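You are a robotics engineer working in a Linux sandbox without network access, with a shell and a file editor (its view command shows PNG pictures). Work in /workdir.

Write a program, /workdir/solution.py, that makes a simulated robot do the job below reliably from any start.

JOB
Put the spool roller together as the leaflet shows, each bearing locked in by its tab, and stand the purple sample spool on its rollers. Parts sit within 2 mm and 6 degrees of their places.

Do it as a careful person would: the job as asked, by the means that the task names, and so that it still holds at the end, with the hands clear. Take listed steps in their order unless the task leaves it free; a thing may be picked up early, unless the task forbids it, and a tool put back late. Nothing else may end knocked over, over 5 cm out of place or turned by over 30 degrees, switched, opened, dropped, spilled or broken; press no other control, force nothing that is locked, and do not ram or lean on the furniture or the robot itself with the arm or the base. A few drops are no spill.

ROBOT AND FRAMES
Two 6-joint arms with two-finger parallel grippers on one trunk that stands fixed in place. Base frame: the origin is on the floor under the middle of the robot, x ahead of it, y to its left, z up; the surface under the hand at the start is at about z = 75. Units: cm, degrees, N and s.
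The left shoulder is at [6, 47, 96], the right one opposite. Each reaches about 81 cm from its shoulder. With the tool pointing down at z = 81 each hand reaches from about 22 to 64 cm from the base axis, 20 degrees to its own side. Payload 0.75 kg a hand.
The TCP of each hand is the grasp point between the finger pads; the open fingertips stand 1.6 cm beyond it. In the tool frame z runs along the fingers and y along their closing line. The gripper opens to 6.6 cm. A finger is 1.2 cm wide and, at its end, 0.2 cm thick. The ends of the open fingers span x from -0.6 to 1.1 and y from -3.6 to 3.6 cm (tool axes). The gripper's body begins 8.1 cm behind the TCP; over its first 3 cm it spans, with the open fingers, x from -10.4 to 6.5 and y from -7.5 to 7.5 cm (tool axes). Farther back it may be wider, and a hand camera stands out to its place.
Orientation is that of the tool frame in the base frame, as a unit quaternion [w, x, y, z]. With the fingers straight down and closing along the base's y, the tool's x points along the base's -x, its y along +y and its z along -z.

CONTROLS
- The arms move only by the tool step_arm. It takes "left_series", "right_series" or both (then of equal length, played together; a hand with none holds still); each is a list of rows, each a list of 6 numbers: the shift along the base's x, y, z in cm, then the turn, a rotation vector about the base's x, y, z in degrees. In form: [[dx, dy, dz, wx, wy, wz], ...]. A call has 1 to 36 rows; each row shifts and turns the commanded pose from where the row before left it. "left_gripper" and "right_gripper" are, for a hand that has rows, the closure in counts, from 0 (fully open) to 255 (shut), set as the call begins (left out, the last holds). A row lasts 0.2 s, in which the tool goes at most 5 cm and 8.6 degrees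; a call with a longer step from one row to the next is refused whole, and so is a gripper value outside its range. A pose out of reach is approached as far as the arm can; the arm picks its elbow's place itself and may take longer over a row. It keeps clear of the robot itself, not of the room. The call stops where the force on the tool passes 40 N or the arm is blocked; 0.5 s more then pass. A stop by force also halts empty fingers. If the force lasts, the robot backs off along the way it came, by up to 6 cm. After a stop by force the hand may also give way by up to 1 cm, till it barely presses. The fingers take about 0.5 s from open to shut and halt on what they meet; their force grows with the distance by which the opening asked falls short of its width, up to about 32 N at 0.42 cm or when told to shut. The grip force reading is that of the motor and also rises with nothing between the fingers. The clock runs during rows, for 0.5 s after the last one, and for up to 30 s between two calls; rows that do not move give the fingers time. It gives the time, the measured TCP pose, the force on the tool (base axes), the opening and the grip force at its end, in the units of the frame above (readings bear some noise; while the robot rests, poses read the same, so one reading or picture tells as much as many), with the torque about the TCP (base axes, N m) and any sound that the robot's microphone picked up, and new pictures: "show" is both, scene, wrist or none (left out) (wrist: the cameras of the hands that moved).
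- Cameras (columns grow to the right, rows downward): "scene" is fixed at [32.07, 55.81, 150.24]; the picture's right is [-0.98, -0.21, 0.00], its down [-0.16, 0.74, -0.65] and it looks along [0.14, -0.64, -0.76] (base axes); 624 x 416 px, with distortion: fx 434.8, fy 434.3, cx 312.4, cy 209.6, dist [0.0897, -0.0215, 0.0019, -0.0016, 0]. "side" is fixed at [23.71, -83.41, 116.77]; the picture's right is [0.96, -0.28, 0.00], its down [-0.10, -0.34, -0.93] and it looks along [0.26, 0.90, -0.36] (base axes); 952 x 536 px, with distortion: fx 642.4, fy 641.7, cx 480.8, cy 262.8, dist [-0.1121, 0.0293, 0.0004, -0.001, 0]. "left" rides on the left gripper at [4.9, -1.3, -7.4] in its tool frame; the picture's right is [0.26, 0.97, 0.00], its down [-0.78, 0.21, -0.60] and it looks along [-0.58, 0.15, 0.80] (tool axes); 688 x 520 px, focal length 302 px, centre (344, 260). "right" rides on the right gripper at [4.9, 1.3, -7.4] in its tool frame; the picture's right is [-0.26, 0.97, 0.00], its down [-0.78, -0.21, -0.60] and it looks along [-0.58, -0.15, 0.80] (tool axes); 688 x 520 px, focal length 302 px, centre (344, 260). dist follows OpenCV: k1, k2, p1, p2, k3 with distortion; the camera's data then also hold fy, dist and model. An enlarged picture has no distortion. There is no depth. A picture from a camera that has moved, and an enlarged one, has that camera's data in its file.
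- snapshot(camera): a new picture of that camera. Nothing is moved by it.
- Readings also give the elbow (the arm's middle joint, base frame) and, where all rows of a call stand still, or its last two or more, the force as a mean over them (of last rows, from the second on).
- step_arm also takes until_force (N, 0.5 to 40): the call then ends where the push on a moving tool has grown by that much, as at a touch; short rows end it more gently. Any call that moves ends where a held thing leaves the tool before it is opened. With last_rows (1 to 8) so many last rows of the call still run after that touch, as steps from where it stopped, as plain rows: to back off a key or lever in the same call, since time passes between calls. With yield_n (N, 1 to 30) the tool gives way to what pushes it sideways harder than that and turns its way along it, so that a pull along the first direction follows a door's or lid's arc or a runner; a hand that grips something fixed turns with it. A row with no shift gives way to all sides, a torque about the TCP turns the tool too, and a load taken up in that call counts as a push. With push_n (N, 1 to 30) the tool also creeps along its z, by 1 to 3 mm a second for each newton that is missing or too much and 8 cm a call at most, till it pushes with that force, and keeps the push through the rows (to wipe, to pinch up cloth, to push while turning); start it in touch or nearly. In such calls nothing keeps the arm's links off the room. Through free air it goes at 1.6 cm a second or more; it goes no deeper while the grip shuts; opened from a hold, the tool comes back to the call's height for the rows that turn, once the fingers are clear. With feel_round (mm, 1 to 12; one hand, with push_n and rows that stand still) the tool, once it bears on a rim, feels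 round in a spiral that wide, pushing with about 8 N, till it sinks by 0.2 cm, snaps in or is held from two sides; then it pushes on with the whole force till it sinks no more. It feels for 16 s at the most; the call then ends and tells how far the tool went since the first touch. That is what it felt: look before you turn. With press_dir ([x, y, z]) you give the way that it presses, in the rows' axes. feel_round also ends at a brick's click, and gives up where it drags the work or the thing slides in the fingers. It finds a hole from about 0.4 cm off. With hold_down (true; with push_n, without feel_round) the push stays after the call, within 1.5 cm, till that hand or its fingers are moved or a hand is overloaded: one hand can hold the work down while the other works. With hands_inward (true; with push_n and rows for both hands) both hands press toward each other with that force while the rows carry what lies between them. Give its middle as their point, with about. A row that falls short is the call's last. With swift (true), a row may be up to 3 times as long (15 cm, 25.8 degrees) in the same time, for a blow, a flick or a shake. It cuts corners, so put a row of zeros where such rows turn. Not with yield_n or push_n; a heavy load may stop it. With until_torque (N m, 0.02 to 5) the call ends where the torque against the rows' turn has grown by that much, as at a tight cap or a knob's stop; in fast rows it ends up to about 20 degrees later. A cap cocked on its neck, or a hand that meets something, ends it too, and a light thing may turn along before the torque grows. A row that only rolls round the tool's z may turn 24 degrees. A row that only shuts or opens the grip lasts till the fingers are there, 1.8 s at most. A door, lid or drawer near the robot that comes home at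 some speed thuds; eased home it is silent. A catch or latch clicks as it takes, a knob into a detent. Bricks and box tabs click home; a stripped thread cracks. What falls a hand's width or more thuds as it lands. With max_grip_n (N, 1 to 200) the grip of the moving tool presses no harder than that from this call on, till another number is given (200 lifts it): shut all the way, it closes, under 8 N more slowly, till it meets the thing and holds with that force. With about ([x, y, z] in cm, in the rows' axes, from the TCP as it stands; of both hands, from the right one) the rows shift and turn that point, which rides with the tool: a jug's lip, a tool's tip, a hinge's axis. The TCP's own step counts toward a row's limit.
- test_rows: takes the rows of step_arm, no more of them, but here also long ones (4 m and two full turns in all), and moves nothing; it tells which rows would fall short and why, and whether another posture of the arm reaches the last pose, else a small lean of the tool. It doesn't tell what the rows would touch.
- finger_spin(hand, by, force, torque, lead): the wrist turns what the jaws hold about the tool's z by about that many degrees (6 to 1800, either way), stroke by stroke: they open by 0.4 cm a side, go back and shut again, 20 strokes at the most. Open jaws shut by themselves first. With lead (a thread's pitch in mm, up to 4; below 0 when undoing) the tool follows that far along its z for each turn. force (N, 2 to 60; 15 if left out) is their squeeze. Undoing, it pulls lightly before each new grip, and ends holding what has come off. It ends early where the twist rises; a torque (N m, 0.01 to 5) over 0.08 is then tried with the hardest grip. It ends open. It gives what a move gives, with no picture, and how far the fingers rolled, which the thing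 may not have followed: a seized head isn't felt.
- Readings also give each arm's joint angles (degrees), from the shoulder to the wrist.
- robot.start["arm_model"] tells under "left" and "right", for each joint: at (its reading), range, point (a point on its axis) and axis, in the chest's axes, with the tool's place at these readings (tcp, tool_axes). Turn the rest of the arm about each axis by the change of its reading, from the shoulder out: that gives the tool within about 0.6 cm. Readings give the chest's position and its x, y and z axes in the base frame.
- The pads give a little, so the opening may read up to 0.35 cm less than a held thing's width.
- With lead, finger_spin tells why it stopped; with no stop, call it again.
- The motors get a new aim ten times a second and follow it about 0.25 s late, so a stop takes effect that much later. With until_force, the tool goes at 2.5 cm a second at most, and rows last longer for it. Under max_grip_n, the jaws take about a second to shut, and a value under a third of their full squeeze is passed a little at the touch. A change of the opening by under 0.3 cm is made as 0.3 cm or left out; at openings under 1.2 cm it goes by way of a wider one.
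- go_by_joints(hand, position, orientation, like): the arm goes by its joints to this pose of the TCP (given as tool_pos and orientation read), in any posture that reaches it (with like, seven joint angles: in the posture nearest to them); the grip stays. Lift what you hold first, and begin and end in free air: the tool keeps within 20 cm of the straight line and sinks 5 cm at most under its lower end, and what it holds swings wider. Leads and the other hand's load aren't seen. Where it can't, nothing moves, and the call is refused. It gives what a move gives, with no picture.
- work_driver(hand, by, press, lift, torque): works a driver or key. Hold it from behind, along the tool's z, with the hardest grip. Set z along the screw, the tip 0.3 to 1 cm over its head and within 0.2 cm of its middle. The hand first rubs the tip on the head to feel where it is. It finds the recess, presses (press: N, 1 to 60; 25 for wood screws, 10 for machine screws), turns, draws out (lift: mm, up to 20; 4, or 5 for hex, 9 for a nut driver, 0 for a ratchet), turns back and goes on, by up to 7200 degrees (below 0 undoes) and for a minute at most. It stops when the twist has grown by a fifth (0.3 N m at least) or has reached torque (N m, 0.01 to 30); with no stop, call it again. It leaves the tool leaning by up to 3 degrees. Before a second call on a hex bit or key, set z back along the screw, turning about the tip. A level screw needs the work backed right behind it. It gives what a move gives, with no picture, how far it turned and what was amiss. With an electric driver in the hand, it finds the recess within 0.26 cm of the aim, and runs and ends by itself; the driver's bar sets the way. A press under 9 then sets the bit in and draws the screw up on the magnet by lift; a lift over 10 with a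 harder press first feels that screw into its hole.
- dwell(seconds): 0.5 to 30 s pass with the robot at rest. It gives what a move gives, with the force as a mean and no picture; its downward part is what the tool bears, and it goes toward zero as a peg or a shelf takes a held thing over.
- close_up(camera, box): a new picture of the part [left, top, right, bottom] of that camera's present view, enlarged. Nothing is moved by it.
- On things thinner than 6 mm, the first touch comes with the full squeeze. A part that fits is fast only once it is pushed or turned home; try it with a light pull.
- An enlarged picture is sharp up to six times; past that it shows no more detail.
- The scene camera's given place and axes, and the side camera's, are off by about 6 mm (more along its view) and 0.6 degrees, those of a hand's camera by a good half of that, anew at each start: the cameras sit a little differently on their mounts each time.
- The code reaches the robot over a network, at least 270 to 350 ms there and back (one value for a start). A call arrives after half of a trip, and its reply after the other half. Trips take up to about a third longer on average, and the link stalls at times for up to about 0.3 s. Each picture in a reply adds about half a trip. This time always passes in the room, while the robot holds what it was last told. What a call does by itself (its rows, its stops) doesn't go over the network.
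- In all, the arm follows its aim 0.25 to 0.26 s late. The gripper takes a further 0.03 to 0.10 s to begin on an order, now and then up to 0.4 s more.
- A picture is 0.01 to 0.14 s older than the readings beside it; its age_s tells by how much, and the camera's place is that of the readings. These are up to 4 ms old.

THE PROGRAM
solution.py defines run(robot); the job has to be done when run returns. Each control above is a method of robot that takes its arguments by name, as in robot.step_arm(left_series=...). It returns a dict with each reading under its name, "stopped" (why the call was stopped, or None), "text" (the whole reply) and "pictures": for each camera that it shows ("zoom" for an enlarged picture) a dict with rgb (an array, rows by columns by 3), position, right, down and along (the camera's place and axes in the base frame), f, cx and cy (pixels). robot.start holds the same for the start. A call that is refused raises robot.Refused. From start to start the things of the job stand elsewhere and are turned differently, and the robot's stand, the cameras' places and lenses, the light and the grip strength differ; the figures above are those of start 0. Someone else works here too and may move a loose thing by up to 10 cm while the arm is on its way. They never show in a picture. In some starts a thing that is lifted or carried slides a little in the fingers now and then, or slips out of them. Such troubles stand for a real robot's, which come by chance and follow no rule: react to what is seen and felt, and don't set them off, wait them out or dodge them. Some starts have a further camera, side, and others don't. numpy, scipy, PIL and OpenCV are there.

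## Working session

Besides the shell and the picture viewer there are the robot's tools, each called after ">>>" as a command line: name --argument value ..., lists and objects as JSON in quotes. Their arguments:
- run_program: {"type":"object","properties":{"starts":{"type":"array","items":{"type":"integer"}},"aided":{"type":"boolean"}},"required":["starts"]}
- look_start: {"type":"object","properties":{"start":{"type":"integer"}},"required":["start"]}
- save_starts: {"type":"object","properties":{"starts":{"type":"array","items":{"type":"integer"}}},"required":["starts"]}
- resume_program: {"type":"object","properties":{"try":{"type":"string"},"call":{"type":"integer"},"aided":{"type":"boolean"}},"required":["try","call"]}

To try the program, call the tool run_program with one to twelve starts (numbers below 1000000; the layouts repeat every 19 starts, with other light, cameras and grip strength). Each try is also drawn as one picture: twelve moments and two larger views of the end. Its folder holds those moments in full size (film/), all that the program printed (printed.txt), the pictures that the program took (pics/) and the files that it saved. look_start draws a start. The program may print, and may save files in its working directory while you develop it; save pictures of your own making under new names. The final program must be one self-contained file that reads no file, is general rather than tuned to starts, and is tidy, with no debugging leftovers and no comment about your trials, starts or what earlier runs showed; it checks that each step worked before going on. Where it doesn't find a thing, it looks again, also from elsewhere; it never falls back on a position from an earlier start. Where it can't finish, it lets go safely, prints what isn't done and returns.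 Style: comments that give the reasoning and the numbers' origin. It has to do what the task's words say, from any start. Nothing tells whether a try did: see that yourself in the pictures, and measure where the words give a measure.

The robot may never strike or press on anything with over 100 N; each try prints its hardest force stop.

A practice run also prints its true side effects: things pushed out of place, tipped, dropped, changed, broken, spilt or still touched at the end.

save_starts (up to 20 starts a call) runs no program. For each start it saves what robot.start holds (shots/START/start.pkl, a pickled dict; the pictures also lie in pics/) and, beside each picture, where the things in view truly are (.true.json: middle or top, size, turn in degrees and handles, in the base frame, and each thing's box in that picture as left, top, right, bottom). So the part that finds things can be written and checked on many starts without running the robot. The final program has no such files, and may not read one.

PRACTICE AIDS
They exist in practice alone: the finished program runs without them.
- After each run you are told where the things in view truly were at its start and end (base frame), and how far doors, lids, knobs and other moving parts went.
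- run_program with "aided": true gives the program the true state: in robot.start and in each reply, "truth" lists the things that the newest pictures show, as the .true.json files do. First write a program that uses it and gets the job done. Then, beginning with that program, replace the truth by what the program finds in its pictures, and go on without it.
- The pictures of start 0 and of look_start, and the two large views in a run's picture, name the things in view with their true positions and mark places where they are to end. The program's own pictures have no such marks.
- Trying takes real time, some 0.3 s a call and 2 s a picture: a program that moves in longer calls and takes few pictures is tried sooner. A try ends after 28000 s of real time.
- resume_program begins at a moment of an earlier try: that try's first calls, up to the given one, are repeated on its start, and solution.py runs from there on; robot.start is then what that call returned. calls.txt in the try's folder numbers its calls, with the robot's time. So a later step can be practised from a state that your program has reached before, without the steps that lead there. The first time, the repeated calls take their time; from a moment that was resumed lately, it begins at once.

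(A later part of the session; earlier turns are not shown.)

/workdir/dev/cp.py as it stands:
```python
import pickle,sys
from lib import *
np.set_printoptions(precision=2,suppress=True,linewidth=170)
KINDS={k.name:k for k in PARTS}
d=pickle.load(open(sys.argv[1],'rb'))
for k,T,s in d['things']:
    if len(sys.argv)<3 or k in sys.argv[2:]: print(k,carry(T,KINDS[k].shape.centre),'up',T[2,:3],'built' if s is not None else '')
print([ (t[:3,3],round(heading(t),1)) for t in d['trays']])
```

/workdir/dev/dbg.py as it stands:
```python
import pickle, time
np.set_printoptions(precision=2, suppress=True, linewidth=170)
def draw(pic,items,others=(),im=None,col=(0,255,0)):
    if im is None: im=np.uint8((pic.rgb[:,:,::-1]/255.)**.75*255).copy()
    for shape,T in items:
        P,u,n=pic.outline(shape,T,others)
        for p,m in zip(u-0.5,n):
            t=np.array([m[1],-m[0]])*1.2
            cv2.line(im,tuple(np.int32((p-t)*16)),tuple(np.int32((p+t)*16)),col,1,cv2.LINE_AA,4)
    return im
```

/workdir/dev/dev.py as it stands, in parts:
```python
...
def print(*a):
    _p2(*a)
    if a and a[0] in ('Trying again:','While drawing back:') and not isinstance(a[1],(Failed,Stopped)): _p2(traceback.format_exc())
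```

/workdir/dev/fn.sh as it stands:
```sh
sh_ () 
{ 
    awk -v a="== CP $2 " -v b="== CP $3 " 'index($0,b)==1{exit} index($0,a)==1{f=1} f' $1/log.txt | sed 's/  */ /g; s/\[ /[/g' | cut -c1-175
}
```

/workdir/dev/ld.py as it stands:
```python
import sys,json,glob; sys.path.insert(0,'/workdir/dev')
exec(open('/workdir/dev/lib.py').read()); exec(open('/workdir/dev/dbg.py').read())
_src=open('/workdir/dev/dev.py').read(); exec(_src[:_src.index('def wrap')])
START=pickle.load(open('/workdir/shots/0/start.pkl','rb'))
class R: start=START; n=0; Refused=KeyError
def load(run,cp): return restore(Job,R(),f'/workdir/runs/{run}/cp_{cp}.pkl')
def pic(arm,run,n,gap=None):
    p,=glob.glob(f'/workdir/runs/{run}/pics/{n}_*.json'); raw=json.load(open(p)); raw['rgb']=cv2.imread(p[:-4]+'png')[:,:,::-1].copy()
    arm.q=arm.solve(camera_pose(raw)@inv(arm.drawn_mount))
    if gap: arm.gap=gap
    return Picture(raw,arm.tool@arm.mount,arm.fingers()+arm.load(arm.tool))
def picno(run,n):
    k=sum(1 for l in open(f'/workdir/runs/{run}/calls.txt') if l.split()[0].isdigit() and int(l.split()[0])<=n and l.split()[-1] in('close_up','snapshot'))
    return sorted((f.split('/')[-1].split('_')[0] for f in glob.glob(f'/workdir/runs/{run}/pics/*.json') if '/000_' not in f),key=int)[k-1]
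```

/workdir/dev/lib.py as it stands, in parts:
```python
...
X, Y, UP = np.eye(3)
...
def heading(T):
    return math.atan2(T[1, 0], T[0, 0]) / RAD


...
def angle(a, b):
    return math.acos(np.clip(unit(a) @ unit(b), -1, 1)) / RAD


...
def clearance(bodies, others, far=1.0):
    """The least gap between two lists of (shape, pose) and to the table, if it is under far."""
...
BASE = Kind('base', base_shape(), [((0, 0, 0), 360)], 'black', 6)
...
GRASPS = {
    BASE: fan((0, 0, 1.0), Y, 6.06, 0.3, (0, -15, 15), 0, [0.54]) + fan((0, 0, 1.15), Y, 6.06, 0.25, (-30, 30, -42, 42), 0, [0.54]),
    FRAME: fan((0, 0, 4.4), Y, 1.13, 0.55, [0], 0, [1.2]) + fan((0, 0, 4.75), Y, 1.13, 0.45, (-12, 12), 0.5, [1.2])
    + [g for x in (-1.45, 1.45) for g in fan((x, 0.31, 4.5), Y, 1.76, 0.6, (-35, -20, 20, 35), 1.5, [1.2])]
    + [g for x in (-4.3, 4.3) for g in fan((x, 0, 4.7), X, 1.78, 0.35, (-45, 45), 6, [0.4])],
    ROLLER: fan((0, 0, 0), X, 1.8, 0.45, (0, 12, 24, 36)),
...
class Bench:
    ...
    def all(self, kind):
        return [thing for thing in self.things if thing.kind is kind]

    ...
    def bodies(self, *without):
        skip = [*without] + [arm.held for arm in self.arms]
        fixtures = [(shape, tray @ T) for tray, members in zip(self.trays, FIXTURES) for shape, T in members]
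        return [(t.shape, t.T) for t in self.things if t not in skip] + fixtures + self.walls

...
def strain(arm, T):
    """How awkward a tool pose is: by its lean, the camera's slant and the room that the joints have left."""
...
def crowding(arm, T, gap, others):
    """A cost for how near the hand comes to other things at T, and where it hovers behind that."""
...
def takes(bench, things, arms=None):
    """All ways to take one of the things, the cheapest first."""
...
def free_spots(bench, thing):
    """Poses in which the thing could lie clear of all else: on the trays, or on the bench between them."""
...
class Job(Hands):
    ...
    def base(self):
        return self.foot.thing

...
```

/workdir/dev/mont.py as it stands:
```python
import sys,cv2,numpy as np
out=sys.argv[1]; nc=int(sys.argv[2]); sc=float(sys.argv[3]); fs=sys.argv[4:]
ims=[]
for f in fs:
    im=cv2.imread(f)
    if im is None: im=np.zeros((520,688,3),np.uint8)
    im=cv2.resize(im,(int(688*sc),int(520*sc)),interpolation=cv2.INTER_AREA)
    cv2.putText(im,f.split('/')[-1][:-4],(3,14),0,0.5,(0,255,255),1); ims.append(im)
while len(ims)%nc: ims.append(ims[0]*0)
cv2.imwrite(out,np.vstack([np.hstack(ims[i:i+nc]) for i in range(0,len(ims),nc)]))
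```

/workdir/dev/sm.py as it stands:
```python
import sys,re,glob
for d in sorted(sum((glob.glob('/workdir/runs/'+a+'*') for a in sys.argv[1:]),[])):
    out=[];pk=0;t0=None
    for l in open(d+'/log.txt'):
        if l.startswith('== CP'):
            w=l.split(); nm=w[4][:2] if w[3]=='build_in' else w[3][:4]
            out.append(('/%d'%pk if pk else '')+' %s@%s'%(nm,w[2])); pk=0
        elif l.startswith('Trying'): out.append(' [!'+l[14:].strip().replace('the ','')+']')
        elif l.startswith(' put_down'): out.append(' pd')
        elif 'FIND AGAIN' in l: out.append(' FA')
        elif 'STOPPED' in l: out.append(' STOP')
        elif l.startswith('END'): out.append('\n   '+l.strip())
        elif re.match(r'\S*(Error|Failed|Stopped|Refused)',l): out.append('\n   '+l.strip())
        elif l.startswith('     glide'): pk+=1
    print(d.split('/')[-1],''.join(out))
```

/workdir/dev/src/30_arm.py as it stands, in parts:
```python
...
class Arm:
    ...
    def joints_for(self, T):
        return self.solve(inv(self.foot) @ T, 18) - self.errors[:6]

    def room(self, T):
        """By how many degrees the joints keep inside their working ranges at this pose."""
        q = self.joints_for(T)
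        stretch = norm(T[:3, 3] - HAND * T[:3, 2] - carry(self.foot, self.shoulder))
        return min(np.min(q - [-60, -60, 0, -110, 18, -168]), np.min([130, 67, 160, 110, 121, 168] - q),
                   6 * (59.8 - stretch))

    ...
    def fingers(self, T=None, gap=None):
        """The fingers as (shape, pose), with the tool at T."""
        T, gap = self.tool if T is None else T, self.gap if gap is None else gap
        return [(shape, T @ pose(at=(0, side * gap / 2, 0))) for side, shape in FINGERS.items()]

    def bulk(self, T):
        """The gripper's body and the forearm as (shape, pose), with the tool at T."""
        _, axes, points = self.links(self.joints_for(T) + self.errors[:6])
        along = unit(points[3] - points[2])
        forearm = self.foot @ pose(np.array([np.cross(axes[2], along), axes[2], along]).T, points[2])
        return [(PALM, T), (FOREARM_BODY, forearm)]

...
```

View /tmp/m.png

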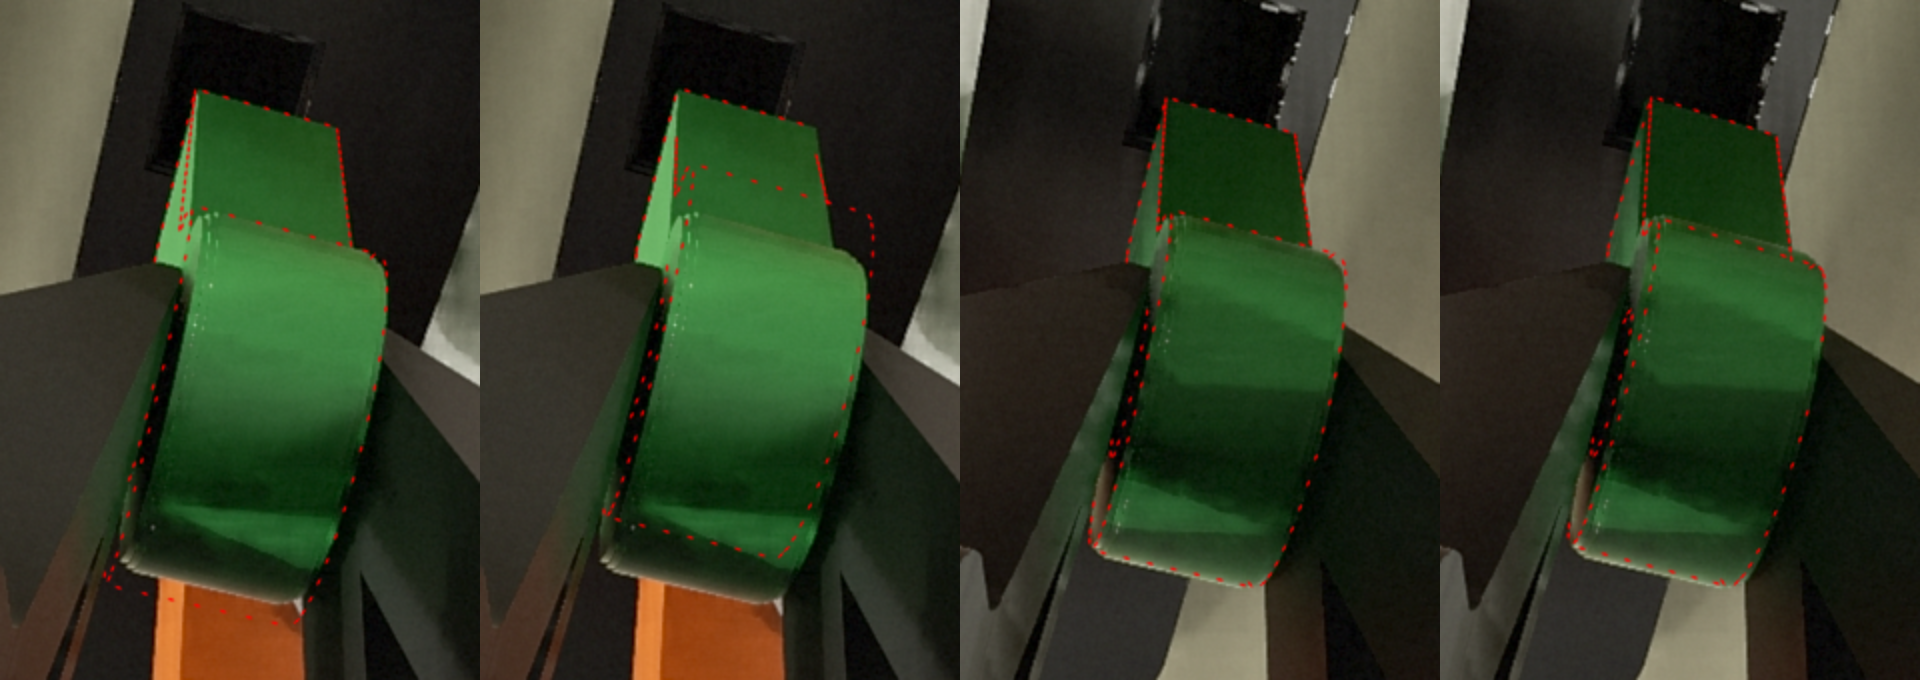

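```bash
cd /workdir/dev; python3 sm.py 034 | cut -c1-420
```

```text
034_start112  get_@0 plac@126 pd fr@154/4 fr@186/4 ro@219 FA/6 ro@255/6 be@289/2 be@325/1 push@357 be@397/2 be@430 pd FA/2 push@539 push@605 ta@647/5 ta@687/5 ta@729/5 ta@770/5 gu@808/3 sp@836/5 None@874 None@874
   END t 1899 cpu 241 calls 876 pics 269 built 15
034_start113  get_@0 plac@120 pd fr@147/3 fr@170 [!frame does not go down]/3 fr@200/3 ro@218/6 ro@249/6 be@282/2 be@310/1 push@339 be@376/1 be@405/1 push@430 ta@485/5 ta@529/5 ta@570/5 ta@607/5 gu@642 FA FA FA/3 sp@689/3 None@717 None@717
   END t 1574 cpu 155 calls 718 pics 207 built 15
034_start114  get_@0 plac@94 pd fr@120/3 fr@148/3 ro@175/6 ro@206/5 be@244/1 be@272/1 push@301 be@345/1 be@376/1 push@403 ta@456/5 ta@494/5 ta@537 pd/5 ta@605 pd/5 gu@670/3 sp@706/3 None@737 None@737
   END t 1660 cpu 150 calls 739 pics 190 built 15
034_start115  get_@0 plac@89 pd fr@111/3 fr@137/3 ro@165/6 ro@194/6 be@230/2 be@259/2 push@292 be@335/1 be@361/1 push@391 ta@431/5 ta@469/5 ta@507/5 ta@546 pd/5 gu@610/4 sp@640/3 None@671 None@671
   END t 1434 cpu 135 calls 673 pics 179 built 15
034_start116  get_@0 plac@90 pd fr@117/3 fr@148/9 ro@189/5 ro@223/7 be@260/3 be@297/1 push@328 be@371/2 be@400/2 push@440 ta@499/5 ta@539/5 ta@580/5 ta@620 pd/5 gu@680/3 sp@712/3 None@746 None@746
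   END t 1632 cpu 138 calls 747 pics 179 built 15
034_start117  get_@0 plac@103 fr@103/19 fr@167/3 ro@197/6 ro@230/6 be@258/2 be@287/2 push@318 be@360/2 be@390/3 push@425 ta@486/5 ta@525/5 ta@565/5 ta@608 pd/5 gu@663 [!guide does not go down]/31 gu@765 [!guide does not go down]/3 gu@781 [!base is not to be found] pd gu@821 [!base is not to be found] gu@863 [!base is not to be found] gu@893 [!base is not to be found] pd gu@933 [!base is not to be found] gu@973 pd
   END t 2410 cpu 203 calls 987 pics 250 built 13
034_start118  get_@0 plac@99 pd fr@122/17 fr@188/3 ro@218/6 ro@249 FA/6 be@290/2 be@321/2 push@351 be@392/1 be@417/1 push@447 ta@500/5 ta@535/5 ta@579/5 ta@620 pd/5 gu@679/3 sp@709/3 None@737 None@737
   END t 1640 cpu 152 calls 739 pics 194 built 15
034_start119  get_@0 plac@91 pd fr@117/5 fr@151/3 ro@177/6 ro@207/5 be@240/1 be@266/1 push@298 be@349/1 be@374/3 push@410 ta@463/5 ta@504/5 ta@543/5 ta@584/5 gu@630/3 sp@658/3 None@687 None@687
   END t 1452 cpu 136 calls 688 pics 174 built 15
034_start120  get_@0 plac@91 [!base is no longer there] plac@103 FA FA [!no grasp suits base] plac@113 FA [!no grasp suits base] plac@116 FA [!no grasp suits base] plac@119 FA [!no grasp suits base] plac@122 FA [!no grasp suits base] plac@125 FA [!no grasp suits base] plac@128
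   END t 317 cpu 70 calls 130 pics 73 built 0
034_start121  get_@0 plac@101 FA FA [!no grasp suits base] plac@112 FA [!no grasp suits base] plac@115 FA [!no grasp suits base] plac@118 FA [!no grasp suits base] plac@121 FA [!no grasp suits base] plac@124 FA [!no grasp suits base] plac@127 FA [!no grasp suits base] plac@130
   END t 324 cpu 78 calls 132 pics 78 built 0
034_start123  get_@0 plac@92 fr@92/3 fr@119/4 ro@152/6 ro@184/6 be@212/1 be@240/1 push@269 be@310/2 be@345/1 push@373 ta@428/5 ta@467/5 ta@506/5 ta@545/5 gu@583/4 sp@616/3 None@645 None@645
   END t 1382 cpu 143 calls 647 pics 174 built 15
034_start128  get_@0 plac@88 pd fr@111/3 fr@140/3 ro@167/7 ro@202/7 be@238/1 be@266/2 push@299 be@341/2 be@375/2 push@406 ta@465/5 ta@503/5 ta@540 [!tab is not between its rails]/4 ta@580/5 ta@607 pd/5 gu@673/3 sp@707/11 None@763 None@763
   END t 1612 cpu 143 calls 765 pics 183 built 15
```

```bash
cd /workdir/runs; . ../dev/fn.sh; sh_ 034_start117 103 167 | cut -c1-130; sh_ 034_start118 122 188 | cut -c1-130
```

```text
== CP 103 place_base t 270 cpu 55 pics 59
== CP 103 build_in frame t 270 cpu 55 pics 59
 look frame True [31.39 -19.63 77.9 ] [-0.03 -0. -0. -0.12 -0.11 -0.04] sp 0.00 sh 0.92 vw 0.98 col 0.89 p024_look_frame
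 take 106 right frame cost 1.5 w 1.13 gap 2.33 lean 0 [31.39 -19.63 77.9 ]
 last look 0.75 p025_lastlook
 shut 1.06
 took gap 1.06 miss [0.03 0. 0.07 0. 0.06 0. ]
 hold 118 True [0.22 -0.04 0.05 0.35 0.36 0.26] raw [0.24 -0.04 0.01 0.35 0.34 0.26] lean 0 sp 0.00 sh 0.94 vw 0.55 col 0.72 p026_
 assembly 119 right True [-0.02 0.02 0.01 0.05 0.29 0.14] z 75.01 whole 0.98 sp 0.44 sh 0.98 vw 0.49 col 1.00 p027_asm
 peck 119
 glide 121 [0.03 0.06 0.95 0.02 0.05 0.19] F [-0.9 -0.3 3.9]
 glide 122 [-0.03 -0.03 0.8 -0.09 -0.07 0.08] F [-2.7 -3.5 5.6]
 press 123 [-0.18 -0.02 0.65 -0.21 0.05 -0.25] F [2.3 2.8 4.6]
 hold 125 True [-0.23 -0.06 -0.01 0.71 -3.04 -0.31] raw [-0.22 -0.06 -0.04 0.71 -3.05 -0.31] lean 1 sp 0.02 sh 0.94 vw 0.62 col 0.
 assembly 126 right True [-0.03 -0.13 0. 0.03 -0.06 0.4 ] z 75.01 whole 0.99 sp 0.47 sh 0.99 vw 0.49 col 1.00 p029_asm
 glide 128 [0.04 0.04 0.99 0.25 -0.09 0.13] F [-0.3 1. 0.9]
 glide 129 [-0.06 -0.02 0.84 0.02 0.01 0.16] F [-1.6 -2.5 8.3]
 press 130 [-0.16 0.01 0.79 -0.1 0.01 -0.06] F [1.9 1.7 6.1]
 glide 132 [-0.15 -0.08 1.18 -0.32 0.25 0.05] F [-0.4 -0.3 3.7]
 glide 134 [-0.04 -0.07 1.14 -0.33 0.14 0.05] F [1.2 0.5 4.2]
 glide 136 [0.13 0.14 0.98 0.13 -0.1 0.04] F [0.6 0.4 0.9]
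 glide 138 [-0.14 -0.2 1.23 -0.2 0.14 0.25] F [-2.4 -2.4 0.5]
 glide 140 [0.06 0.02 1.14 0.02 0.02 0.15] F [0.4 0.3 1.7]
 glide 141 [-0.08 -0.16 0.93 -0.44 0.36 0.2 ] F [0.1 -0.6 7.6]
 press 142 [-0.08 -0.17 0.94 -0.44 0.36 0.2 ] F [0.8 1.1 6.7]
 glide 144 [0.01 0.02 1.06 0.02 0.14 0.15] F [0.5 0.8 0.4]
 glide 145 [-0.07 -0.11 0.96 -0.33 0.36 0.08] F [-0.5 0. 10.6]
 press 146 [-0.08 -0.12 0.96 -0.33 0.48 0.2 ] F [1.6 1.2 7.4]
 glide 148 [0.18 0.07 1.08 -0.22 0.02 0.07] F [0.1 1.1 0. ]
 glide 149 [0.16 0.1 0.91 -0.11 0.13 0.08] F [-2.1 -3.7 10. ]
 press 150 [0.09 0.09 0.89 -0.23 0.35 0.1 ] F [2.9 3.2 8.6]
 hold 152 True [-0.09 -0.01 -0.01 0.13 -1. -0.63] raw [-0.09 -0.01 -0.02 0.13 -1. -0.63] lean 3 sp 0.04 sh 0.94 vw 0.61 col 0.84 p
 assembly 153 right True [-0.05 -0.31 -0. -0.03 -0.01 0.24] z 75.01 whole 0.99 sp 0.49 sh 0.99 vw 0.48 col 1.00 p031_asm
 glide 155 [0.04 0.17 1.09 -0.15 -0.06 -0.2 ] F [0.9 1.1 0.6]
 glide 156 [-0.09 0.05 0.95 -0.25 0.27 0.05] F [-1.9 -1.3 8.4]
 press 157 [-0.11 0.03 0.95 -0.37 0.39 0.07] F [1.4 2.3 9.6]
 glide 159 [-0.08 -0.01 0.96 -0. -0.08 0.47] F [0.7 1.2 3.9]
 glide 160 [-0.23 0.06 0.31 -0.03 -0.1 0.06] F [0.8 -0.1 1.5]
 seat 160
 glide 161 [-0.2 0.09 0. 0.18 0.01 -0.04] F [-2.3 -1.5 3.7]
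 assembly 166 right True [0.03 -0.05 -0. -0.03 -0.01 0.34] z 75.00 whole 0.96 sp 0.70 sh 1.00 vw 0.70 col 1.00 p032_asm
 sits 167 right frame True [-0. -0.03 0.03 0.02 0.34 -0.02] sp 0.08 sh 0.94 vw 1.00 col 0.98 p033_sits
== CP 122 build_in frame t 305 cpu 66 pics 65
 look frame True [45.87 6.72 77.9 ] [-0.01 -0.01 -0. 0.17 0.13 -0.02] sp 0.00 sh 0.93 vw 0.95 col 0.96 p034_look_frame
 take 127 left frame cost 4.5 w 1.76 gap 2.96 lean 20 [45.87 6.72 77.9 ]
 last look 0.98 p035_lastlook
 shut 1.67
 took gap 1.67 miss [0.06 0. -0.01 0. -0.05 0. ]
 hold 139 True [0.14 -0.07 0.03 1.11 0.32 0.25] raw [0.14 -0.07 0.02 1.12 0.3 0.26] lean 20 sp 0.00 sh 0.92 vw 0.80 col 0.97 p036_
 assembly 140 left True [0.03 -0.01 0.01 0.02 0.05 0.01] z 75.00 whole 0.95 sp 0.26 sh 0.95 vw 0.46 col 0.97 p037_asm
 peck 140
 glide 142 [-0. 0. 1.13 -0.16 -0.07 -0.06] F [0.7 -0.5 1.3]
 glide 143 [0.23 -0.18 0.99 -0.48 -0.53 -0.21] F [-2.5 3.3 3.9]
 press 144 [0.22 -0.13 0.98 -0.46 -0.9 -0.3 ] F [1.7 -3.7 9.1]
 glide 146 [0.13 -0.14 1.45 -0.37 -0.29 -0.21] F [-0.4 1.6 1.1]
 glide 148 [0.04 0.07 1.25 -0.08 -0.19 0.19] F [-3.4 5.9 0.3]
 glide 149 [0.1 -0.08 0.97 -0.52 -0.3 0.02] F [0.2 -0.1 4.1]
 press 150 [0.09 0.06 0.96 -0.19 -0.42 0.19] F [-1.5 5.5 5.7]
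 glide 152 [0.1 0.02 1.42 -0.28 -0.3 -0.07] F [-0.8 -0.4 0.9]
 glide 153 [0.15 0. 0.99 -0.61 -0.54 -0.09] F [-0.3 -0.8 6.5]
 press 154 [0.14 0.11 0.98 -0.48 -0.68 -0.18] F [1.9 -4.8 8.7]
 glide 156 [0.03 0.28 1.27 0.07 -0.42 0.01] F [0.8 1.5 2.9]
 glide 158 [-0.08 -0.14 1.35 -0.18 -0.29 0.05] F [-2. 7. 1.4]
 glide 159 [0.02 -0.34 1.34 -0.63 -0.66 -0.01] F [-2.1 2.7 8.5]
 press 160 [0.01 -0.29 1.35 -0.38 -0.77 -0.08] F [-0.7 2.5 5.8]
 hold 162 True [-0.12 0.01 0.08 -0.33 -0.35 -0.35] raw [-0.2 0.03 0.29 -0.34 -0.32 -0.36] lean 20 sp 0.00 sh 0.91 vw 0.81 col 0.97
 assembly 163 left True [-0.14 0.29 0. -0.04 -0.03 -0.34] z 75.00 whole 0.97 sp 0.25 sh 0.97 vw 0.48 col 0.98 p039_asm
 glide 165 [0.02 -0.17 1.22 -0.47 -0.3 0.07] F [0.9 -1.4 2.4]
 glide 166 [0.26 -0.48 1.28 -0.94 -0.76 0.11] F [-0.2 0.6 5.3]
 press 167 [0.23 -0.34 1.22 -0.68 -0.77 -0.07] F [-1.3 2.5 6.3]
 glide 169 [-0.05 0. 1.23 -0.11 -0.3 0.02] F [-1.9 3.7 0.3]
 glide 170 [0.06 -0.09 1.19 -0.5 -0.53 0.32] F [-2.3 3.7 7. ]
 press 171 [0.09 -0.1 1.19 -0.49 -0.64 0.21] F [2.6 -4.2 8. ]
 glide 173 [-0.03 0.07 1.17 -0.13 -0.16 0.14] F [0.1 -1. 2. ]
 glide 174 [0.11 0.04 1.05 -0.36 -0.17 0.1 ] F [-2.1 1.9 4.9]
 press 175 [-0.21 0.24 0.48 -0.12 0.39 0.15] F [0.9 -2.1 0.4]
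 seat 175
 glide 176 [-0.11 0.24 0.22 -0.01 -0.07 0.19] F [-0.4 -1.3 7. ]
 press 177 [-0.13 0.28 0.22 -0. -0.19 0.2 ] F [0.1 0.9 7.2]
 press 178 [-0.12 0.3 0.23 0.11 -0.19 0.22] F [-0.9 -3. 8.3]
 press 179 [-0.12 0.33 0.21 0.34 -0.67 0.27] F [5.7 -2.6 8.3]
 press 180 [-0.19 0.46 0.2 0.66 -0.44 0.43] F [-1. -1. 6.]
 press 181 [-0.16 0.43 0.19 0.66 -0.67 0.44] F [0.6 2.4 7.6]
 press 182 [-0.16 0.44 0.2 0.66 -0.67 0.44] F [-0.6 2.3 6.4]
 assembly 187 left True [-0.24 0.42 0. 0.11 0.02 0.41] z 75.00 whole 0.93 sp 0.26 sh 0.98 vw 0.72 col 0.96 p040_asm
 sits 188 left frame True [-0.04 0.01 0.05 0.57 -0.14 0.01] sp 0.00 sh 0.89 vw 0.98 col 1.00 p041_sits
```

```bash
cd /workdir/runs; . ../dev/fn.sh; sh_ 034_start120 91 116 | cut -c1-150; sh_ 034_start121 101 115 | cut -c1-150; cd ../dev; python3 cp.py ../runs/034_start120/cp_113.pkl base frame spool;  python3 cp.py ../runs/034_start121/cp_112.pkl base frame spool; python3 ../dev/mont.py /tmp/m.png 2 1 ../runs/034_start120/film/11_*.png ../runs/034_start121/film/11_*.png
```

```text
== CP 91 place_base t 234 cpu 57 pics 52
 look base True [52.41 -3.8 75.64] [0.01 0.23 -0.01 -2.46 -0.9 -0.44] sp 0.25 sh 0.97 vw 0.87 col 1.00 p022_look_base
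 look base True [52.47 -3.76 75.64] [0.06 0.04 -0. 0.01 0.01 0.12] sp 0.45 sh 0.97 vw 0.88 col 0.88 p023_look_base
 take 99 right base cost 5.4 w 6.06 gap 6.60 lean 30 [52.47 -3.76 75.64]
 last look 0.17 p024_lastlook
Trying again: the base is no longer there
 recover 102 [(6.59, array([-0.04, -0.2 , -2.33, 0.25, -0.09, 0.21]))]
== CP 103 place_base t 271 cpu 60 pics 57
 take_aim 103 right q [33.89 49.46 61.91 29.01 51.94 -67.27] slack [-0.23 -0.66 -0.18 -0.23 0.37 0.14] sag [-0.11 0.2 -0.5 -0.06 0.36 0.04]
 look base False [52.47 -3.76 75.64] [0. 0. 0. 0. 0. 0.] sp 0.37 sh 0.31 vw 0.93 col 0.29 p025_look_base
 FIND AGAIN base [52.47 -3.76 75.64]
 recognise right base YES [61.75 -6.04 75.4 ] sp 0.72 sh 0.98 vw 0.73 col 1.00 p026_rec_base_y
 scan right [52.47 -3.76 76. ] t 282 cpu 62 []
 FIND AGAIN base [61.68 -6.14 75.63]
 recognise right base YES [61.69 -6.09 75.55] sp 0.65 sh 0.96 vw 0.86 col 1.00 p027_rec_base_y
 scan right [61.68 -6.14 76. ] t 286 cpu 63 []
Trying again: no grasp suits the base
 recover 113 [(6.59, array([0.23, -4.7 , -20.21, 13.54, 25.97, -81.98]))]
== CP 113 place_base t 286 cpu 63 pics 63
 FIND AGAIN base [61.67 -6.13 75.64]
 recognise right base YES [61.71 -6.29 75.62] sp 0.60 sh 0.87 vw 0.86 col 0.98 p028_rec_base_y
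 scan right [61.67 -6.13 76. ] t 289 cpu 65 []
Trying again: no grasp suits the base
 recover 116 [(6.59, array([0.28, -4.75, -20.17, 13.67, 25.99, -81.97]))]
== CP 101 place_base t 251 cpu 64 pics 60
 look base False [49.85 -4.57 75.65] [0. 0. 0. 0. 0. 0.] sp 0.28 sh 0.31 vw 0.98 col 0.50 p029_look_base
 FIND AGAIN base [49.85 -4.57 75.65]
 recognise right base YES [59.12 -5.18 75.48] sp 0.71 sh 0.97 vw 0.98 col 0.98 p030_rec_base_y
 scan right [49.85 -4.57 76. ] t 281 cpu 68 []
 FIND AGAIN base [59.07 -5.26 75.64]
 recognise right base YES [59.11 -5.22 75.57] sp 0.50 sh 0.98 vw 1.00 col 0.98 p031_rec_base_y
 scan right [59.07 -5.26 76. ] t 289 cpu 70 []
Trying again: no grasp suits the base
 recover 112 []
== CP 112 place_base t 289 cpu 70 pics 66
 FIND AGAIN base [59.1 -5.25 75.64]
 recognise right base YES [59.11 -5.2 75.55] sp 0.52 sh 0.98 vw 1.00 col 0.98 p032_rec_base_y
 scan right [59.1 -5.25 76. ] t 292 cpu 71 []
Trying again: no grasp suits the base
 recover 115 []
frame [46.35 10.42 77.58] up [-0.01 -0.15  0.99] 
frame [ 46.25 -19.44  77.9 ] up [ 0. -0.  1.] 
spool [ 46.22 -40.62  81.99] up [0. 0. 1.] 
base [61.67 -6.13 75.64] up [ 0.   -0.01  1.  ] 
[(array([46.38,  9.26, 75.4 ]), -1.2), (array([ 46.25, -18.74,  75.4 ]), 179.7)]
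frame [51.42 10.5  77.91] up [0. 0. 1.] 
frame [ 51.48 -19.17  77.9 ] up [ 0. -0.  1.] 
spool [ 51.5  -40.31  81.99] up [-0. -0.  1.] 
base [59.1  -5.25 75.64] up [ 0. -0.  1.] 
[(array([51.47,  9.82, 75.4 ]), 4.8), (array([ 51.48, -18.49,  75.4 ]), 179.8)]
```

View /tmp/m.png

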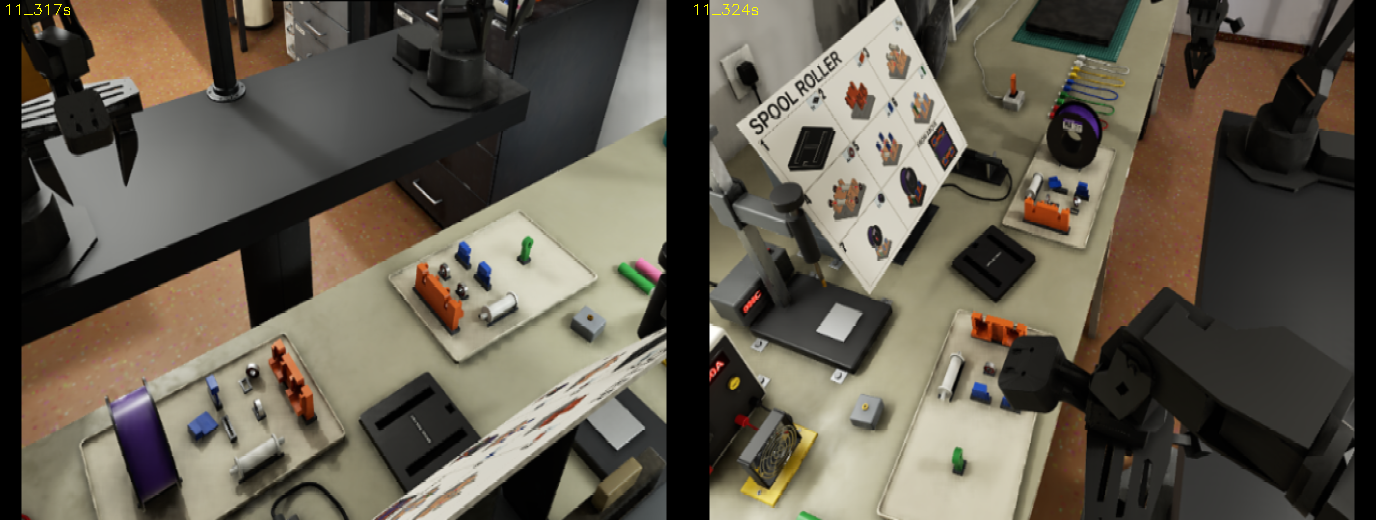

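```bash
cd /workdir/dev; cat > t21.py <<'E'
from ld import *
for run,cp in (('034_start120',113),('034_start121',112)):
    b=load(run,cp); base,=b.all(BASE); print(run,base.T[:3,3],heading(base.T))
    for arm in b.arms:
        for g in GRASPS[BASE]:
            T=base.T@g.pose; s=strain(arm,T)
            if s<300 and arm is b.right: print(arm.name,'lean %.0f'%angle(T[:3,2],-UP),'strain %.1f'%s,'room %.1f'%arm.room(T),arm.joints_for(T),'crowd %.1f'%crowding(arm,T,g.gap,b.bodies(base)), 'fing %.2f'%clearance(arm.fingers(T,g.gap),b.bodies(base)),'bulk %.2f'%clearance(arm.bulk(T),b.bodies(base)))
    print([ (round(t.cost,1),t.arm.name) for t in takes(b,[base])], len(free_spots(b,base)))
E
python3 t21.py
```

```text
034_start120 [61.67 -6.13 74.99] -89.85274511286372
right lean 42 strain 260.7 room -12.9 [ 26.28  73.52  29.43  41.08  61.67 102.67] crowd 1373.9 fing -2.00 bulk -1.78
right lean 42 strain 275.6 room -14.0 [ 26.72  73.08  29.43  40.87  61.72 -76.65] crowd 1372.6 fing -2.00 bulk -1.79
[] 72
034_start121 [59.1  -5.25 74.99] 159.7219751436909
right lean 30 strain 299.5 room -15.8 [  46.07   71.05   29.28  -27.07   67.97 -103.8 ] crowd 0.0 fing 0.68 bulk 1.00
right lean 42 strain 208.7 room -8.7 [ 49.16  73.58  29.28 -40.74  65.49 -94.81] crowd 0.0 fing 0.63 bulk 1.00
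right lean 42 strain 219.9 room -9.6 [ 48.7   73.13  29.28 -40.57  65.51  84.51] crowd 0.0 fing 0.62 bulk 1.00
[] 74
```

```bash
cd /workdir/runs; grep -H -B3 "base has been moved" 0[23]*/log.txt | sed 's/  */ /g' | grep -E "True|moved" | cut -c1-150; echo; grep -H -A3 "FIND AGAIN" 02[0-9]*/log.txt 03*/log.txt | sed 's/  */ /g; s/\[ /[/g' | awk '/FIND AGAIN/{split($0,a,"[][]"); p=a[2]; k=$4; f=$1; next} /recognise.*YES/&&p{split($0,a,"[][]"); split(p,u," "); split(a[2],v," "); d=sqrt((u[1]-v[1])^2+(u[2]-v[2])^2); if(d>2.5) printf "%s %s from %s to %s d %.1f\n", f,k,p,a[2],d; p=""}'
```

```text
022_start81/log.txt- hold 752 True [-0.08 0. 0.05 0.54 -2.3 1.21] raw [-0.05 -0.01 -0.01 0.53 -2.38 1.22] lean 30 sp 0.00 sh 0.91 vw 0.91 col 0.97 p14
022_start81/log.txt- assembly 757 right True [ -0.12 2.59 -0.01 -0.02 0.06 -15.73] z 75.00 whole 0.90 sp 0.80 sh 1.00 vw 0.56 col 0.96 p145_asm
022_start81/log.txt:Trying again: the base has been moved
022_start81/log.txt- hold 808 True [ 0.27 0.03 -0.33 -0.46 4.92 -0.51] raw [ 0.35 0.01 -0.52 -0.46 4.86 -0.53] lean 28 sp 0.00 sh 0.89 vw 0.92 col 0.9
022_start81/log.txt- assembly 813 right True [ 1.42 -3.11 -0.03 1.13 -0.88 19.11] z 74.99 whole 0.91 sp 0.81 sh 0.99 vw 0.56 col 0.96 p150_asm
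022_start81/log.txt:Trying again: the base has been moved
022_start82/log.txt- hold 798 True [-0. 0.03 0. -0.35 -0.03 -0.23] raw [-0.01 0.04 0.02 -0.35 -0.03 -0.24] lean 15 sp 0.00 sh 0.88 vw 0.62 col 0.77 p1
022_start82/log.txt- assembly 803 right True [ -0.28 2.92 -0.01 0.15 0.19 -16.98] z 74.99 whole 0.90 sp 0.84 sh 1.00 vw 0.47 col 1.00 p163_asm
022_start82/log.txt:Trying again: the base has been moved
022_start85/log.txt- assembly 657 right True [-6.82 -1.41 -0. 0.62 0.92 4.12] z 75.00 whole 0.89 sp 0.97 sh 0.95 vw 0.63 col 1.00 p123_asm
022_start85/log.txt:Trying again: the base has been moved
022_start86/log.txt- hold 971 True [-0.01 -0. 0.02 0.12 -0.09 -0.08] raw [-0.03 0. 0.07 0.12 -0.09 -0.08] lean 16 sp 0.02 sh 0.89 vw 1.00 col 0.98 p17
022_start86/log.txt- assembly 976 right True [ 0.01 3.9 0. -1.04 0.1 159.87] z 74.99 whole 0.91 sp 0.55 sh 0.94 vw 0.53 col 0.94 p174_asm
022_start86/log.txt:Trying again: the base has been moved
024_start76/log.txt- hold 709 True [-0.06 -0.01 -0.04 0. -0.01 0. ] raw [-0.09 -0.03 -0.02 0. -0.04 0.01] lean 61 sp 0.00 sh 0.80 vw 0.47 col 0.94 p00
024_start76/log.txt- assembly 714 left True [-0.52 0.43 -0.04 -0.03 0. 3.21] z 74.99 whole 0.87 sp 0.86 sh 1.00 vw 0.57 col 1.00 p005_asm
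024_start76/log.txt:Trying again: the base has been moved

020_start10/log.txt: base from 53.03 -8.35 75.66 to 46.77 -9.66 75.65 d 6.4
020_start10/log.txt: bearing from 40.65 -12.56 78.83 to 40.22 -18.56 75.13 d 6.0
021_start58/log.txt: bearing from 39.85 2.96 77.42 to 42.66 2.13 77.53 d 2.9
021_start68/log.txt: bearing from 39.44 8.96 78.81 to 38.78 14.19 75.13 d 5.3
021_start74/log.txt: bearing from 31.01 -3.4 78.82 to 32.83 -5.88 77.69 d 3.1
021_start75/log.txt: tab from 36.79 -3.79 79.98 to 36.48 -10.59 75.33 d 6.8
021_start75/log.txt: tab from 31.13 5.1 80.03 to 29.73 13.07 76.29 d 8.1
022_start77/log.txt: base from 54.59 7.09 75.65 to 49.3 7.6 75.67 d 5.3
022_start84/log.txt: base from 42.88 -0.68 75.65 to 35.53 -1.72 75.58 d 7.4
025_start93/log.txt: bearing from 30.87 -13.18 78.78 to 31.2 -19.66 75.12 d 6.5
025_start93/log.txt: bearing from 34.49 -14.18 77.4  to 33.58 -16.97 75.2  d 2.9
025_start94/log.txt: bearing from 29.13 13.21 76.5  to 28.45 8.49 75.2  d 4.8
028_start104/log.txt: bearing from 32.71 -5.68 78.78 to 33.02 -9.14 75.13 d 3.5
034_start112/log.txt: roller from 43.84 -34.04 76.7  to 43.94 -31.02 76.71 d 3.0
034_start118/log.txt: roller from 51.62 15.46 76.7  to 51.81 11.84 76.68 d 3.6
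034_start120/log.txt: base from 52.47 -3.76 75.64 to 61.75 -6.04 75.4  d 9.6
034_start121/log.txt: base from 49.85 -4.57 75.65 to 59.12 -5.18 75.48 d 9.3
```

```bash
cd /workdir/runs; grep -B28 "base has been moved" 022_start85/log.txt | sed 's/  */ /g' | cut -c1-150; grep -n "== CP" 022_start85/log.txt | tail -5; ls 022_start85 | grep -v "^p\|cp_"
```

```text
 peck 608
 glide 610 [ 1.12 0.09 1.3 -0.43 -0.72 0.96] F [0.7 5.2 1.7]
 glide 612 [-0.16 0.01 1.13 -0.13 -0.37 0.39] F [1.6 1.2 1.6]
 glide 614 [-0.22 0.09 1.09 -0.04 -0.29 0.23] F [ 4.2 -0.8 3.8]
 glide 616 [-0.23 -0.11 1.35 0.05 -0.21 -0.07] F [-0.9 5.8 0.2]
 glide 618 [-0.29 -0.11 1.23 -0.2 -0.13 0.09] F [1.9 0.2 1.3]
 glide 620 [-0.27 -0.14 1.23 -0.52 -0.11 -0.08] F [ 1. -0.2 1.9]
 glide 622 [-0.27 -0.1 1.09 -0.26 -0.03 -0.65] F [ 0.5 -0.7 1.2]
 glide 624 [-0.18 -0.07 1.07 -0.42 0.13 -0.32] F [ 0.3 -1.4 5.7]
 glide 626 [ 0.09 0.12 1.19 -0.08 0.11 -0.23] F [-0.9 0.4 0.7]
 glide 627 [ 0.16 -0.03 1.08 -0.5 -0.11 -0.25] F [ 0.4 -2.2 12.1]
 press 628 [ 0.17 -0.04 1.08 -0.67 -0.27 -0.1 ] F [ 2.1 -3.8 9.3]
 glide 630 [ 0.17 0. 1.36 -0.66 -0.11 -0.24] F [-0.2 -0.6 1.7]
 glide 632 [ 0.13 0.06 1.29 -0.41 -0.04 -0.08] F [-1.7 4.8 1.2]
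 glide 634 [ 0.02 -0.1 1.36 -0.43 -0.21 0.08] F [ 1.3 -0.8 1.1]
 glide 635 [-0.01 -0.1 1.07 -0.43 -0.2 0.07] F [-0.2 0.8 10.6]
 press 636 [-0.01 -0.11 1.07 -0.43 -0.2 0.07] F [0.6 0.4 9.1]
 glide 638 [-0.1 -0.02 1.28 -0.5 0.05 -0.24] F [ 0.1 -1.1 1. ]
 glide 639 [ 0. -0.21 1.07 -0.35 -0.12 -0.08] F [-3.7 7.1 5.8]
 press 640 [ 0.01 -0.22 1.07 -0.51 -0.12 -0.08] F [-1.2 4.2 5.3]
 glide 642 [ 0.14 -0.16 1.3 -0.58 -0.2 -0.08] F [ 0. -1.5 1.3]
 glide 643 [ 0.12 -0.12 1.06 -0.59 -0.19 -0.09] F [-1.1 2.1 9.3]
 press 644 [ 0.13 -0.13 1.06 -0.59 -0.2 -0.09] F [ 1.4 -3.2 9.9]
 hold 646 True [ 0.07 0.04 -0. -0.55 1.04 -0.08] raw [ 0.07 0.03 -0.01 -0.55 1.04 -0.08] lean 1 sp 0.00 sh 0.93 vw 0.75 col 0.86 p119_hold
 assembly 648 left False [0. 0. 0. 0. 0. 0.] z 75.00 whole 0.93 sp 0.14 sh 0.59 vw 0.68 col 0.38 p120_asm
 assembly 651 right False [0. 0. 0. 0. 0. 0.] z 75.00 whole 0.59 sp 0.00 sh 0.57 vw 1.00 col 0.66 p121_asm
 assembly 654 left False [0. 0. 0. 0. 0. 0.] z 75.00 whole 0.57 sp 0.07 sh 0.47 vw 0.88 col 0.66 p122_asm
 assembly 657 right True [-6.82 -1.41 -0. 0.62 0.92 4.12] z 75.00 whole 0.89 sp 0.97 sh 0.95 vw 0.63 col 1.00 p123_asm
Trying again: the base has been moved
324:== CP 587 build_in guide t 1195 cpu 73 pics 158
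361:== CP 657 build_in guide t 1343 cpu 78 pics 168
373:== CP 674 build_in spool t 1381 cpu 80 pics 172
387:== CP 704 None t 1445 cpu 83 pics 179
388:== CP 704 None t 1445 cpu 83 pics 179
calls.txt
film
film.png
log.txt
solution.py
```

```bash
cd /workdir/runs; . ../dev/fn.sh; sh_ 034_start128 540 607 | cut -c1-130; sh_ 034_start128 707 763 | cut -c1-130
```

```text
== CP 540 build_in tab t 1141 cpu 117 pics 144
 take_aim 540 left q [52.49 42.37 58.54 6.94 68.3 134.7 ] slack [-0.42 -0.84 0.2 -0.02 0.07 -0.07] sag [-0.04 -0.52 0.5 -0.07 -0.1
 look tab True [47.3 16.63 77.19] [0.08 0.01 0. 0.01 -0.07 0.03] sp 0.00 sh 0.97 vw 0.81 col 0.97 p103_look_tab
 take 544 left tab cost 3.7 w 2.20 gap 3.10 lean 30 [47.3 16.63 77.19]
 last look 1.00 p104_lastlook
 shut 2.07
 took gap 2.07 miss [0. -0.07 -0.02 0.01 0. 0. ]
 hold 554 True [-0.04 -0.03 0. 0. 0. 0. ] raw [-0.07 -0.04 0.06 0. 0.01 -0.01] lean 30 sp 0.00 sh 1.00 vw 0.48 col 0.98 p105_hold
 assembly 556 left True [0.01 0.01 0.01 -0.09 -0.1 0.01] z 75.00 whole 0.91 sp 0.02 sh 0.91 vw 0.73 col 0.98 p106_asm
 corner_in 557
 glide 562 [0.41 -0.96 2.73 -0.26 -18.36 -0.06] F [-3. 3.6 2.4]
 glide 563 [0.61 0.37 3.05 0.26 -18.06 -0.04] F [4. -4.6 -1.6]
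 glide 567 [0.6 0.36 2.27 -0.05 -17.91 0.05] F [0.3 0.1 1.1]
 lean 568 [0.71 -0.06 2.46 -0.25 -18.37 0.16] F [-3. 5.1 1.8]
 lean 569 [0.82 -0.23 2.36 -0.06 -18.19 0.09] F [-3.9 6.1 0.4]
 lean 570 [0.88 -0.25 2.31 0.17 -18.23 0.26] F [-3.4 6.1 1.5]
 lean 571 [0.11 -0.29 2.07 -0.04 -18. -0.35] F [4.3 -2. -2.1]
 lean 572 [-0.1 -0.32 2.17 0.23 -10.14 0.1 ] F [-2.2 5.5 -0.2]
 lean 573 [-0.17 -0.34 2.16 0.06 -5.62 0.16] F [-3.1 4.6 1. ]
 lean 574 [-0.02 -0.29 1.67 -0.08 -3.77 0.2 ] F [-4.2 7.1 0.8]
 lean 575 [-0.04 -0.04 1.12 -0.2 0.13 0.89] F [-4.2 3.7 0.9]
 seat 575
 glide 576 [0.05 -0.25 1.13 -0.3 -0.14 0.19] F [-3.2 2.7 2.1]
 press 577 [-0.11 0.14 0.45 0.32 0.49 0.47] F [-1.1 2.2 3.3]
 press 578 [-0.1 0.26 0.2 0.33 0.68 0.6 ] F [-1.4 -1.2 3. ]
 press 579 [-0.23 0.39 0.01 0.57 0.95 0.7 ] F [6.4 -2.9 6.9]
Trying again: the tab is not between its rails
 recover 579 [(2.07, array([17.81, -0.03, 6.93, 2.43, -0.62, -6.16]))]
== CP 580 build_in tab t 1215 cpu 120 pics 149
 hold 582 True [-0.02 -0.03 0.01 -0. 0. 0. ] raw [-0.08 -0.04 0.13 -0.01 0.04 0.02] lean 30 sp 0.00 sh 1.00 vw 0.48 col 0.98 p107_
 assembly 584 left True [-0.29 0.27 -0. 0.04 0.07 1.12] z 75.00 whole 0.89 sp 0.01 sh 0.92 vw 0.72 col 0.96 p108_asm
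 corner_in 585
 glide 590 [0.43 -0.93 2.67 -0.25 -18.23 0.16] F [-1.2 1.5 4. ]
 glide 591 [0.62 0.39 3.19 0.06 -18.15 0.07] F [3.9 -4.8 -2. ]
 glide 592 [0.62 0.37 2.13 0.02 -18.14 -0.04] F [-0.1 -0.2 1.6]
 lean 593 [0.77 -0.05 2.24 0.02 -17.93 -0.05] F [-3.6 4.7 0.9]
 lean 594 [0.98 -0.12 2.17 0.17 -18.35 0.23] F [-4.5 6.1 1.1]
 lean 595 [0.18 -0.12 1.91 0.2 -18.06 -0.41] F [5. -3.4 -2. ]
 lean 596 [-0.01 -0.16 1.98 0.22 -10.29 0.33] F [-2.9 5.3 0.5]
 lean 597 [-0.02 -0.16 1.81 0.35 -5.16 0.45] F [-3. 4.8 0.8]
 lean 598 [-0.01 -0.12 1.69 0.14 -3.68 0.61] F [-2.8 5.4 1.5]
 lean 599 [-0.02 0.02 1.01 0.46 -0. 0.24] F [-4.8 4.8 0.6]
 seat 599
 glide 600 [0.01 0.02 0.49 0.47 -0.01 0.28] F [0.6 -0.6 1.4]
 glide 601 [0.02 0.06 0.04 0.41 0.06 0.28] F [-1.5 2.1 4.7]
 assembly 606 left True [0.02 -0.06 0. -0.01 -0.09 0.01] z 75.00 whole 0.89 sp 0.09 sh 0.92 vw 0.64 col 0.95 p109_asm
 sits 607 left tab True [0. -0.03 -0.01 -0.29 0.2 -0.26] sp 0.00 sh 0.97 vw 0.78 col 0.93 p110_sits
== CP 707 build_in spool t 1485 cpu 136 pics 172
 take_aim 707 left q [61.05 44.87 57.27 4.86 66.17 145.82] slack [-0.17 -0.36 -0.58 -0.07 0.28 -0.17] sag [0.02 0.3 -0.66 -0.12 0.
 look spool True [47.33 -44.69 81.99] [-0.04 0.01 -0. -0.11 -0. -0.09] sp 0.00 sh 0.92 vw 0.91 col 0.70 p127_look_spool
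 take 712 right spool cost 1.0 w 5.00 gap 6.60 lean 0 [47.33 -44.69 81.99]
 last look 0.79 p128_lastlook
 shut 4.98
 took gap 4.98 miss [0.05 -0. -0.07 -0. -0.1 0. ]
 hold 722 True [0.05 0.06 0.11 -0.11 0.56 0.05] raw [-0.04 0.03 0.41 -0.08 -0.44 0.05] lean 0 sp 0.00 sh 0.94 vw 0.86 col 0.72 p12
 assembly 724 right True [0.05 0. -0. 0.44 -0.13 0.02] z 75.00 whole 0.90 sp 0.00 sh 0.95 vw 0.31 col 0.69 p130_asm
 peck 725
 glide 727 [0. -0.1 0.7 -0.3 0.2 -0.04] F [2.7 1.9 -3.6]
 glide 728 [0.11 -0.04 0.28 0.04 -0.26 0.08] F [5. 3.7 4.3]
 press 729 [0.07 -0.09 0.28 0.04 -0.26 0.08] F [-2.8 -2.7 2.7]
 hold 731 True [-0.02 -0. 0.07 0.01 -0.26 0.01] raw [-0.09 -0.03 0.3 0.01 -1.01 0.01] lean 1 sp 0.00 sh 0.97 vw 0.86 col 0.72 p131
 assembly 733 right True [-0.03 0. 0. -0.14 0.16 0.07] z 75.00 whole 0.91 sp 0.00 sh 0.95 vw 0.28 col 0.72 p132_asm
 glide 736 [-0. 0.14 0.62 0.07 0.17 -0.01] F [0.8 0.3 0.4]
 glide 737 [0.15 0.13 0.58 0.17 -0.4 0.11] F [3.4 4.4 3.3]
 press 738 [0.14 0.14 0.58 0.18 -0.28 0.11] F [-3.2 -3.9 4.1]
 glide 740 [0.03 -0.08 0.57 -0.28 -0.05 -0.01] F [4.7 5.8 -2.7]
 glide 741 [0.09 -0.05 0.23 0.17 -0.4 -0.12] F [4.8 4.2 3.1]
 press 742 [0.09 -0.08 0.22 0.06 -0.51 -0.12] F [0.7 0.6 3.8]
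 hold 744 True [-0.02 -0. 0.05 0. -0.19 -0. ] raw [-0.07 -0.02 0.23 0. -0.77 -0. ] lean 0 sp 0.00 sh 0.96 vw 0.86 col 0.69 p133_ho
 assembly 746 right True [-0.02 -0.04 0. -0.44 0.15 -0.11] z 75.00 whole 0.94 sp 0.00 sh 0.94 vw 0.27 col 0.76 p134_asm
 glide 749 [0.08 0.15 0.57 0.16 -0.02 -0.24] F [-0.1 0.2 -1.8]
 glide 750 [0.15 0.18 0.52 0.38 -0.37 -0.24] F [2.1 1.6 8.4]
 press 751 [0.15 0.19 0.52 0.38 -0.37 -0.24] F [3.3 2.1 7.9]
 glide 753 [-0.03 0.01 0.37 0.04 -0.13 -0.12] F [4.9 4.5 -2.1]
 glide 754 [0.09 0.1 0.15 0.38 -0.37 -0.01] F [-0.9 -1.1 5.2]
 seat 754
 glide 755 [0.11 0.12 0.15 0.16 -0.25 0.11] F [-5.7 -5.5 0.1]
 press 756 [0.11 0.11 0.13 0.16 -0.25 0.11] F [2. 1.9 10. ]
 assembly 762 right True [0.03 0.03 0. -0.19 -0.28 -0.04] z 75.00 whole 0.83 sp 0.09 sh 0.92 vw 0.37 col 0.94 p135_asm
 sits 763 right spool True [-0. 0.13 -0.08 0.05 -0. 0.04] sp 0.00 sh 0.98 vw 0.85 col 0.64 p136_sits
```

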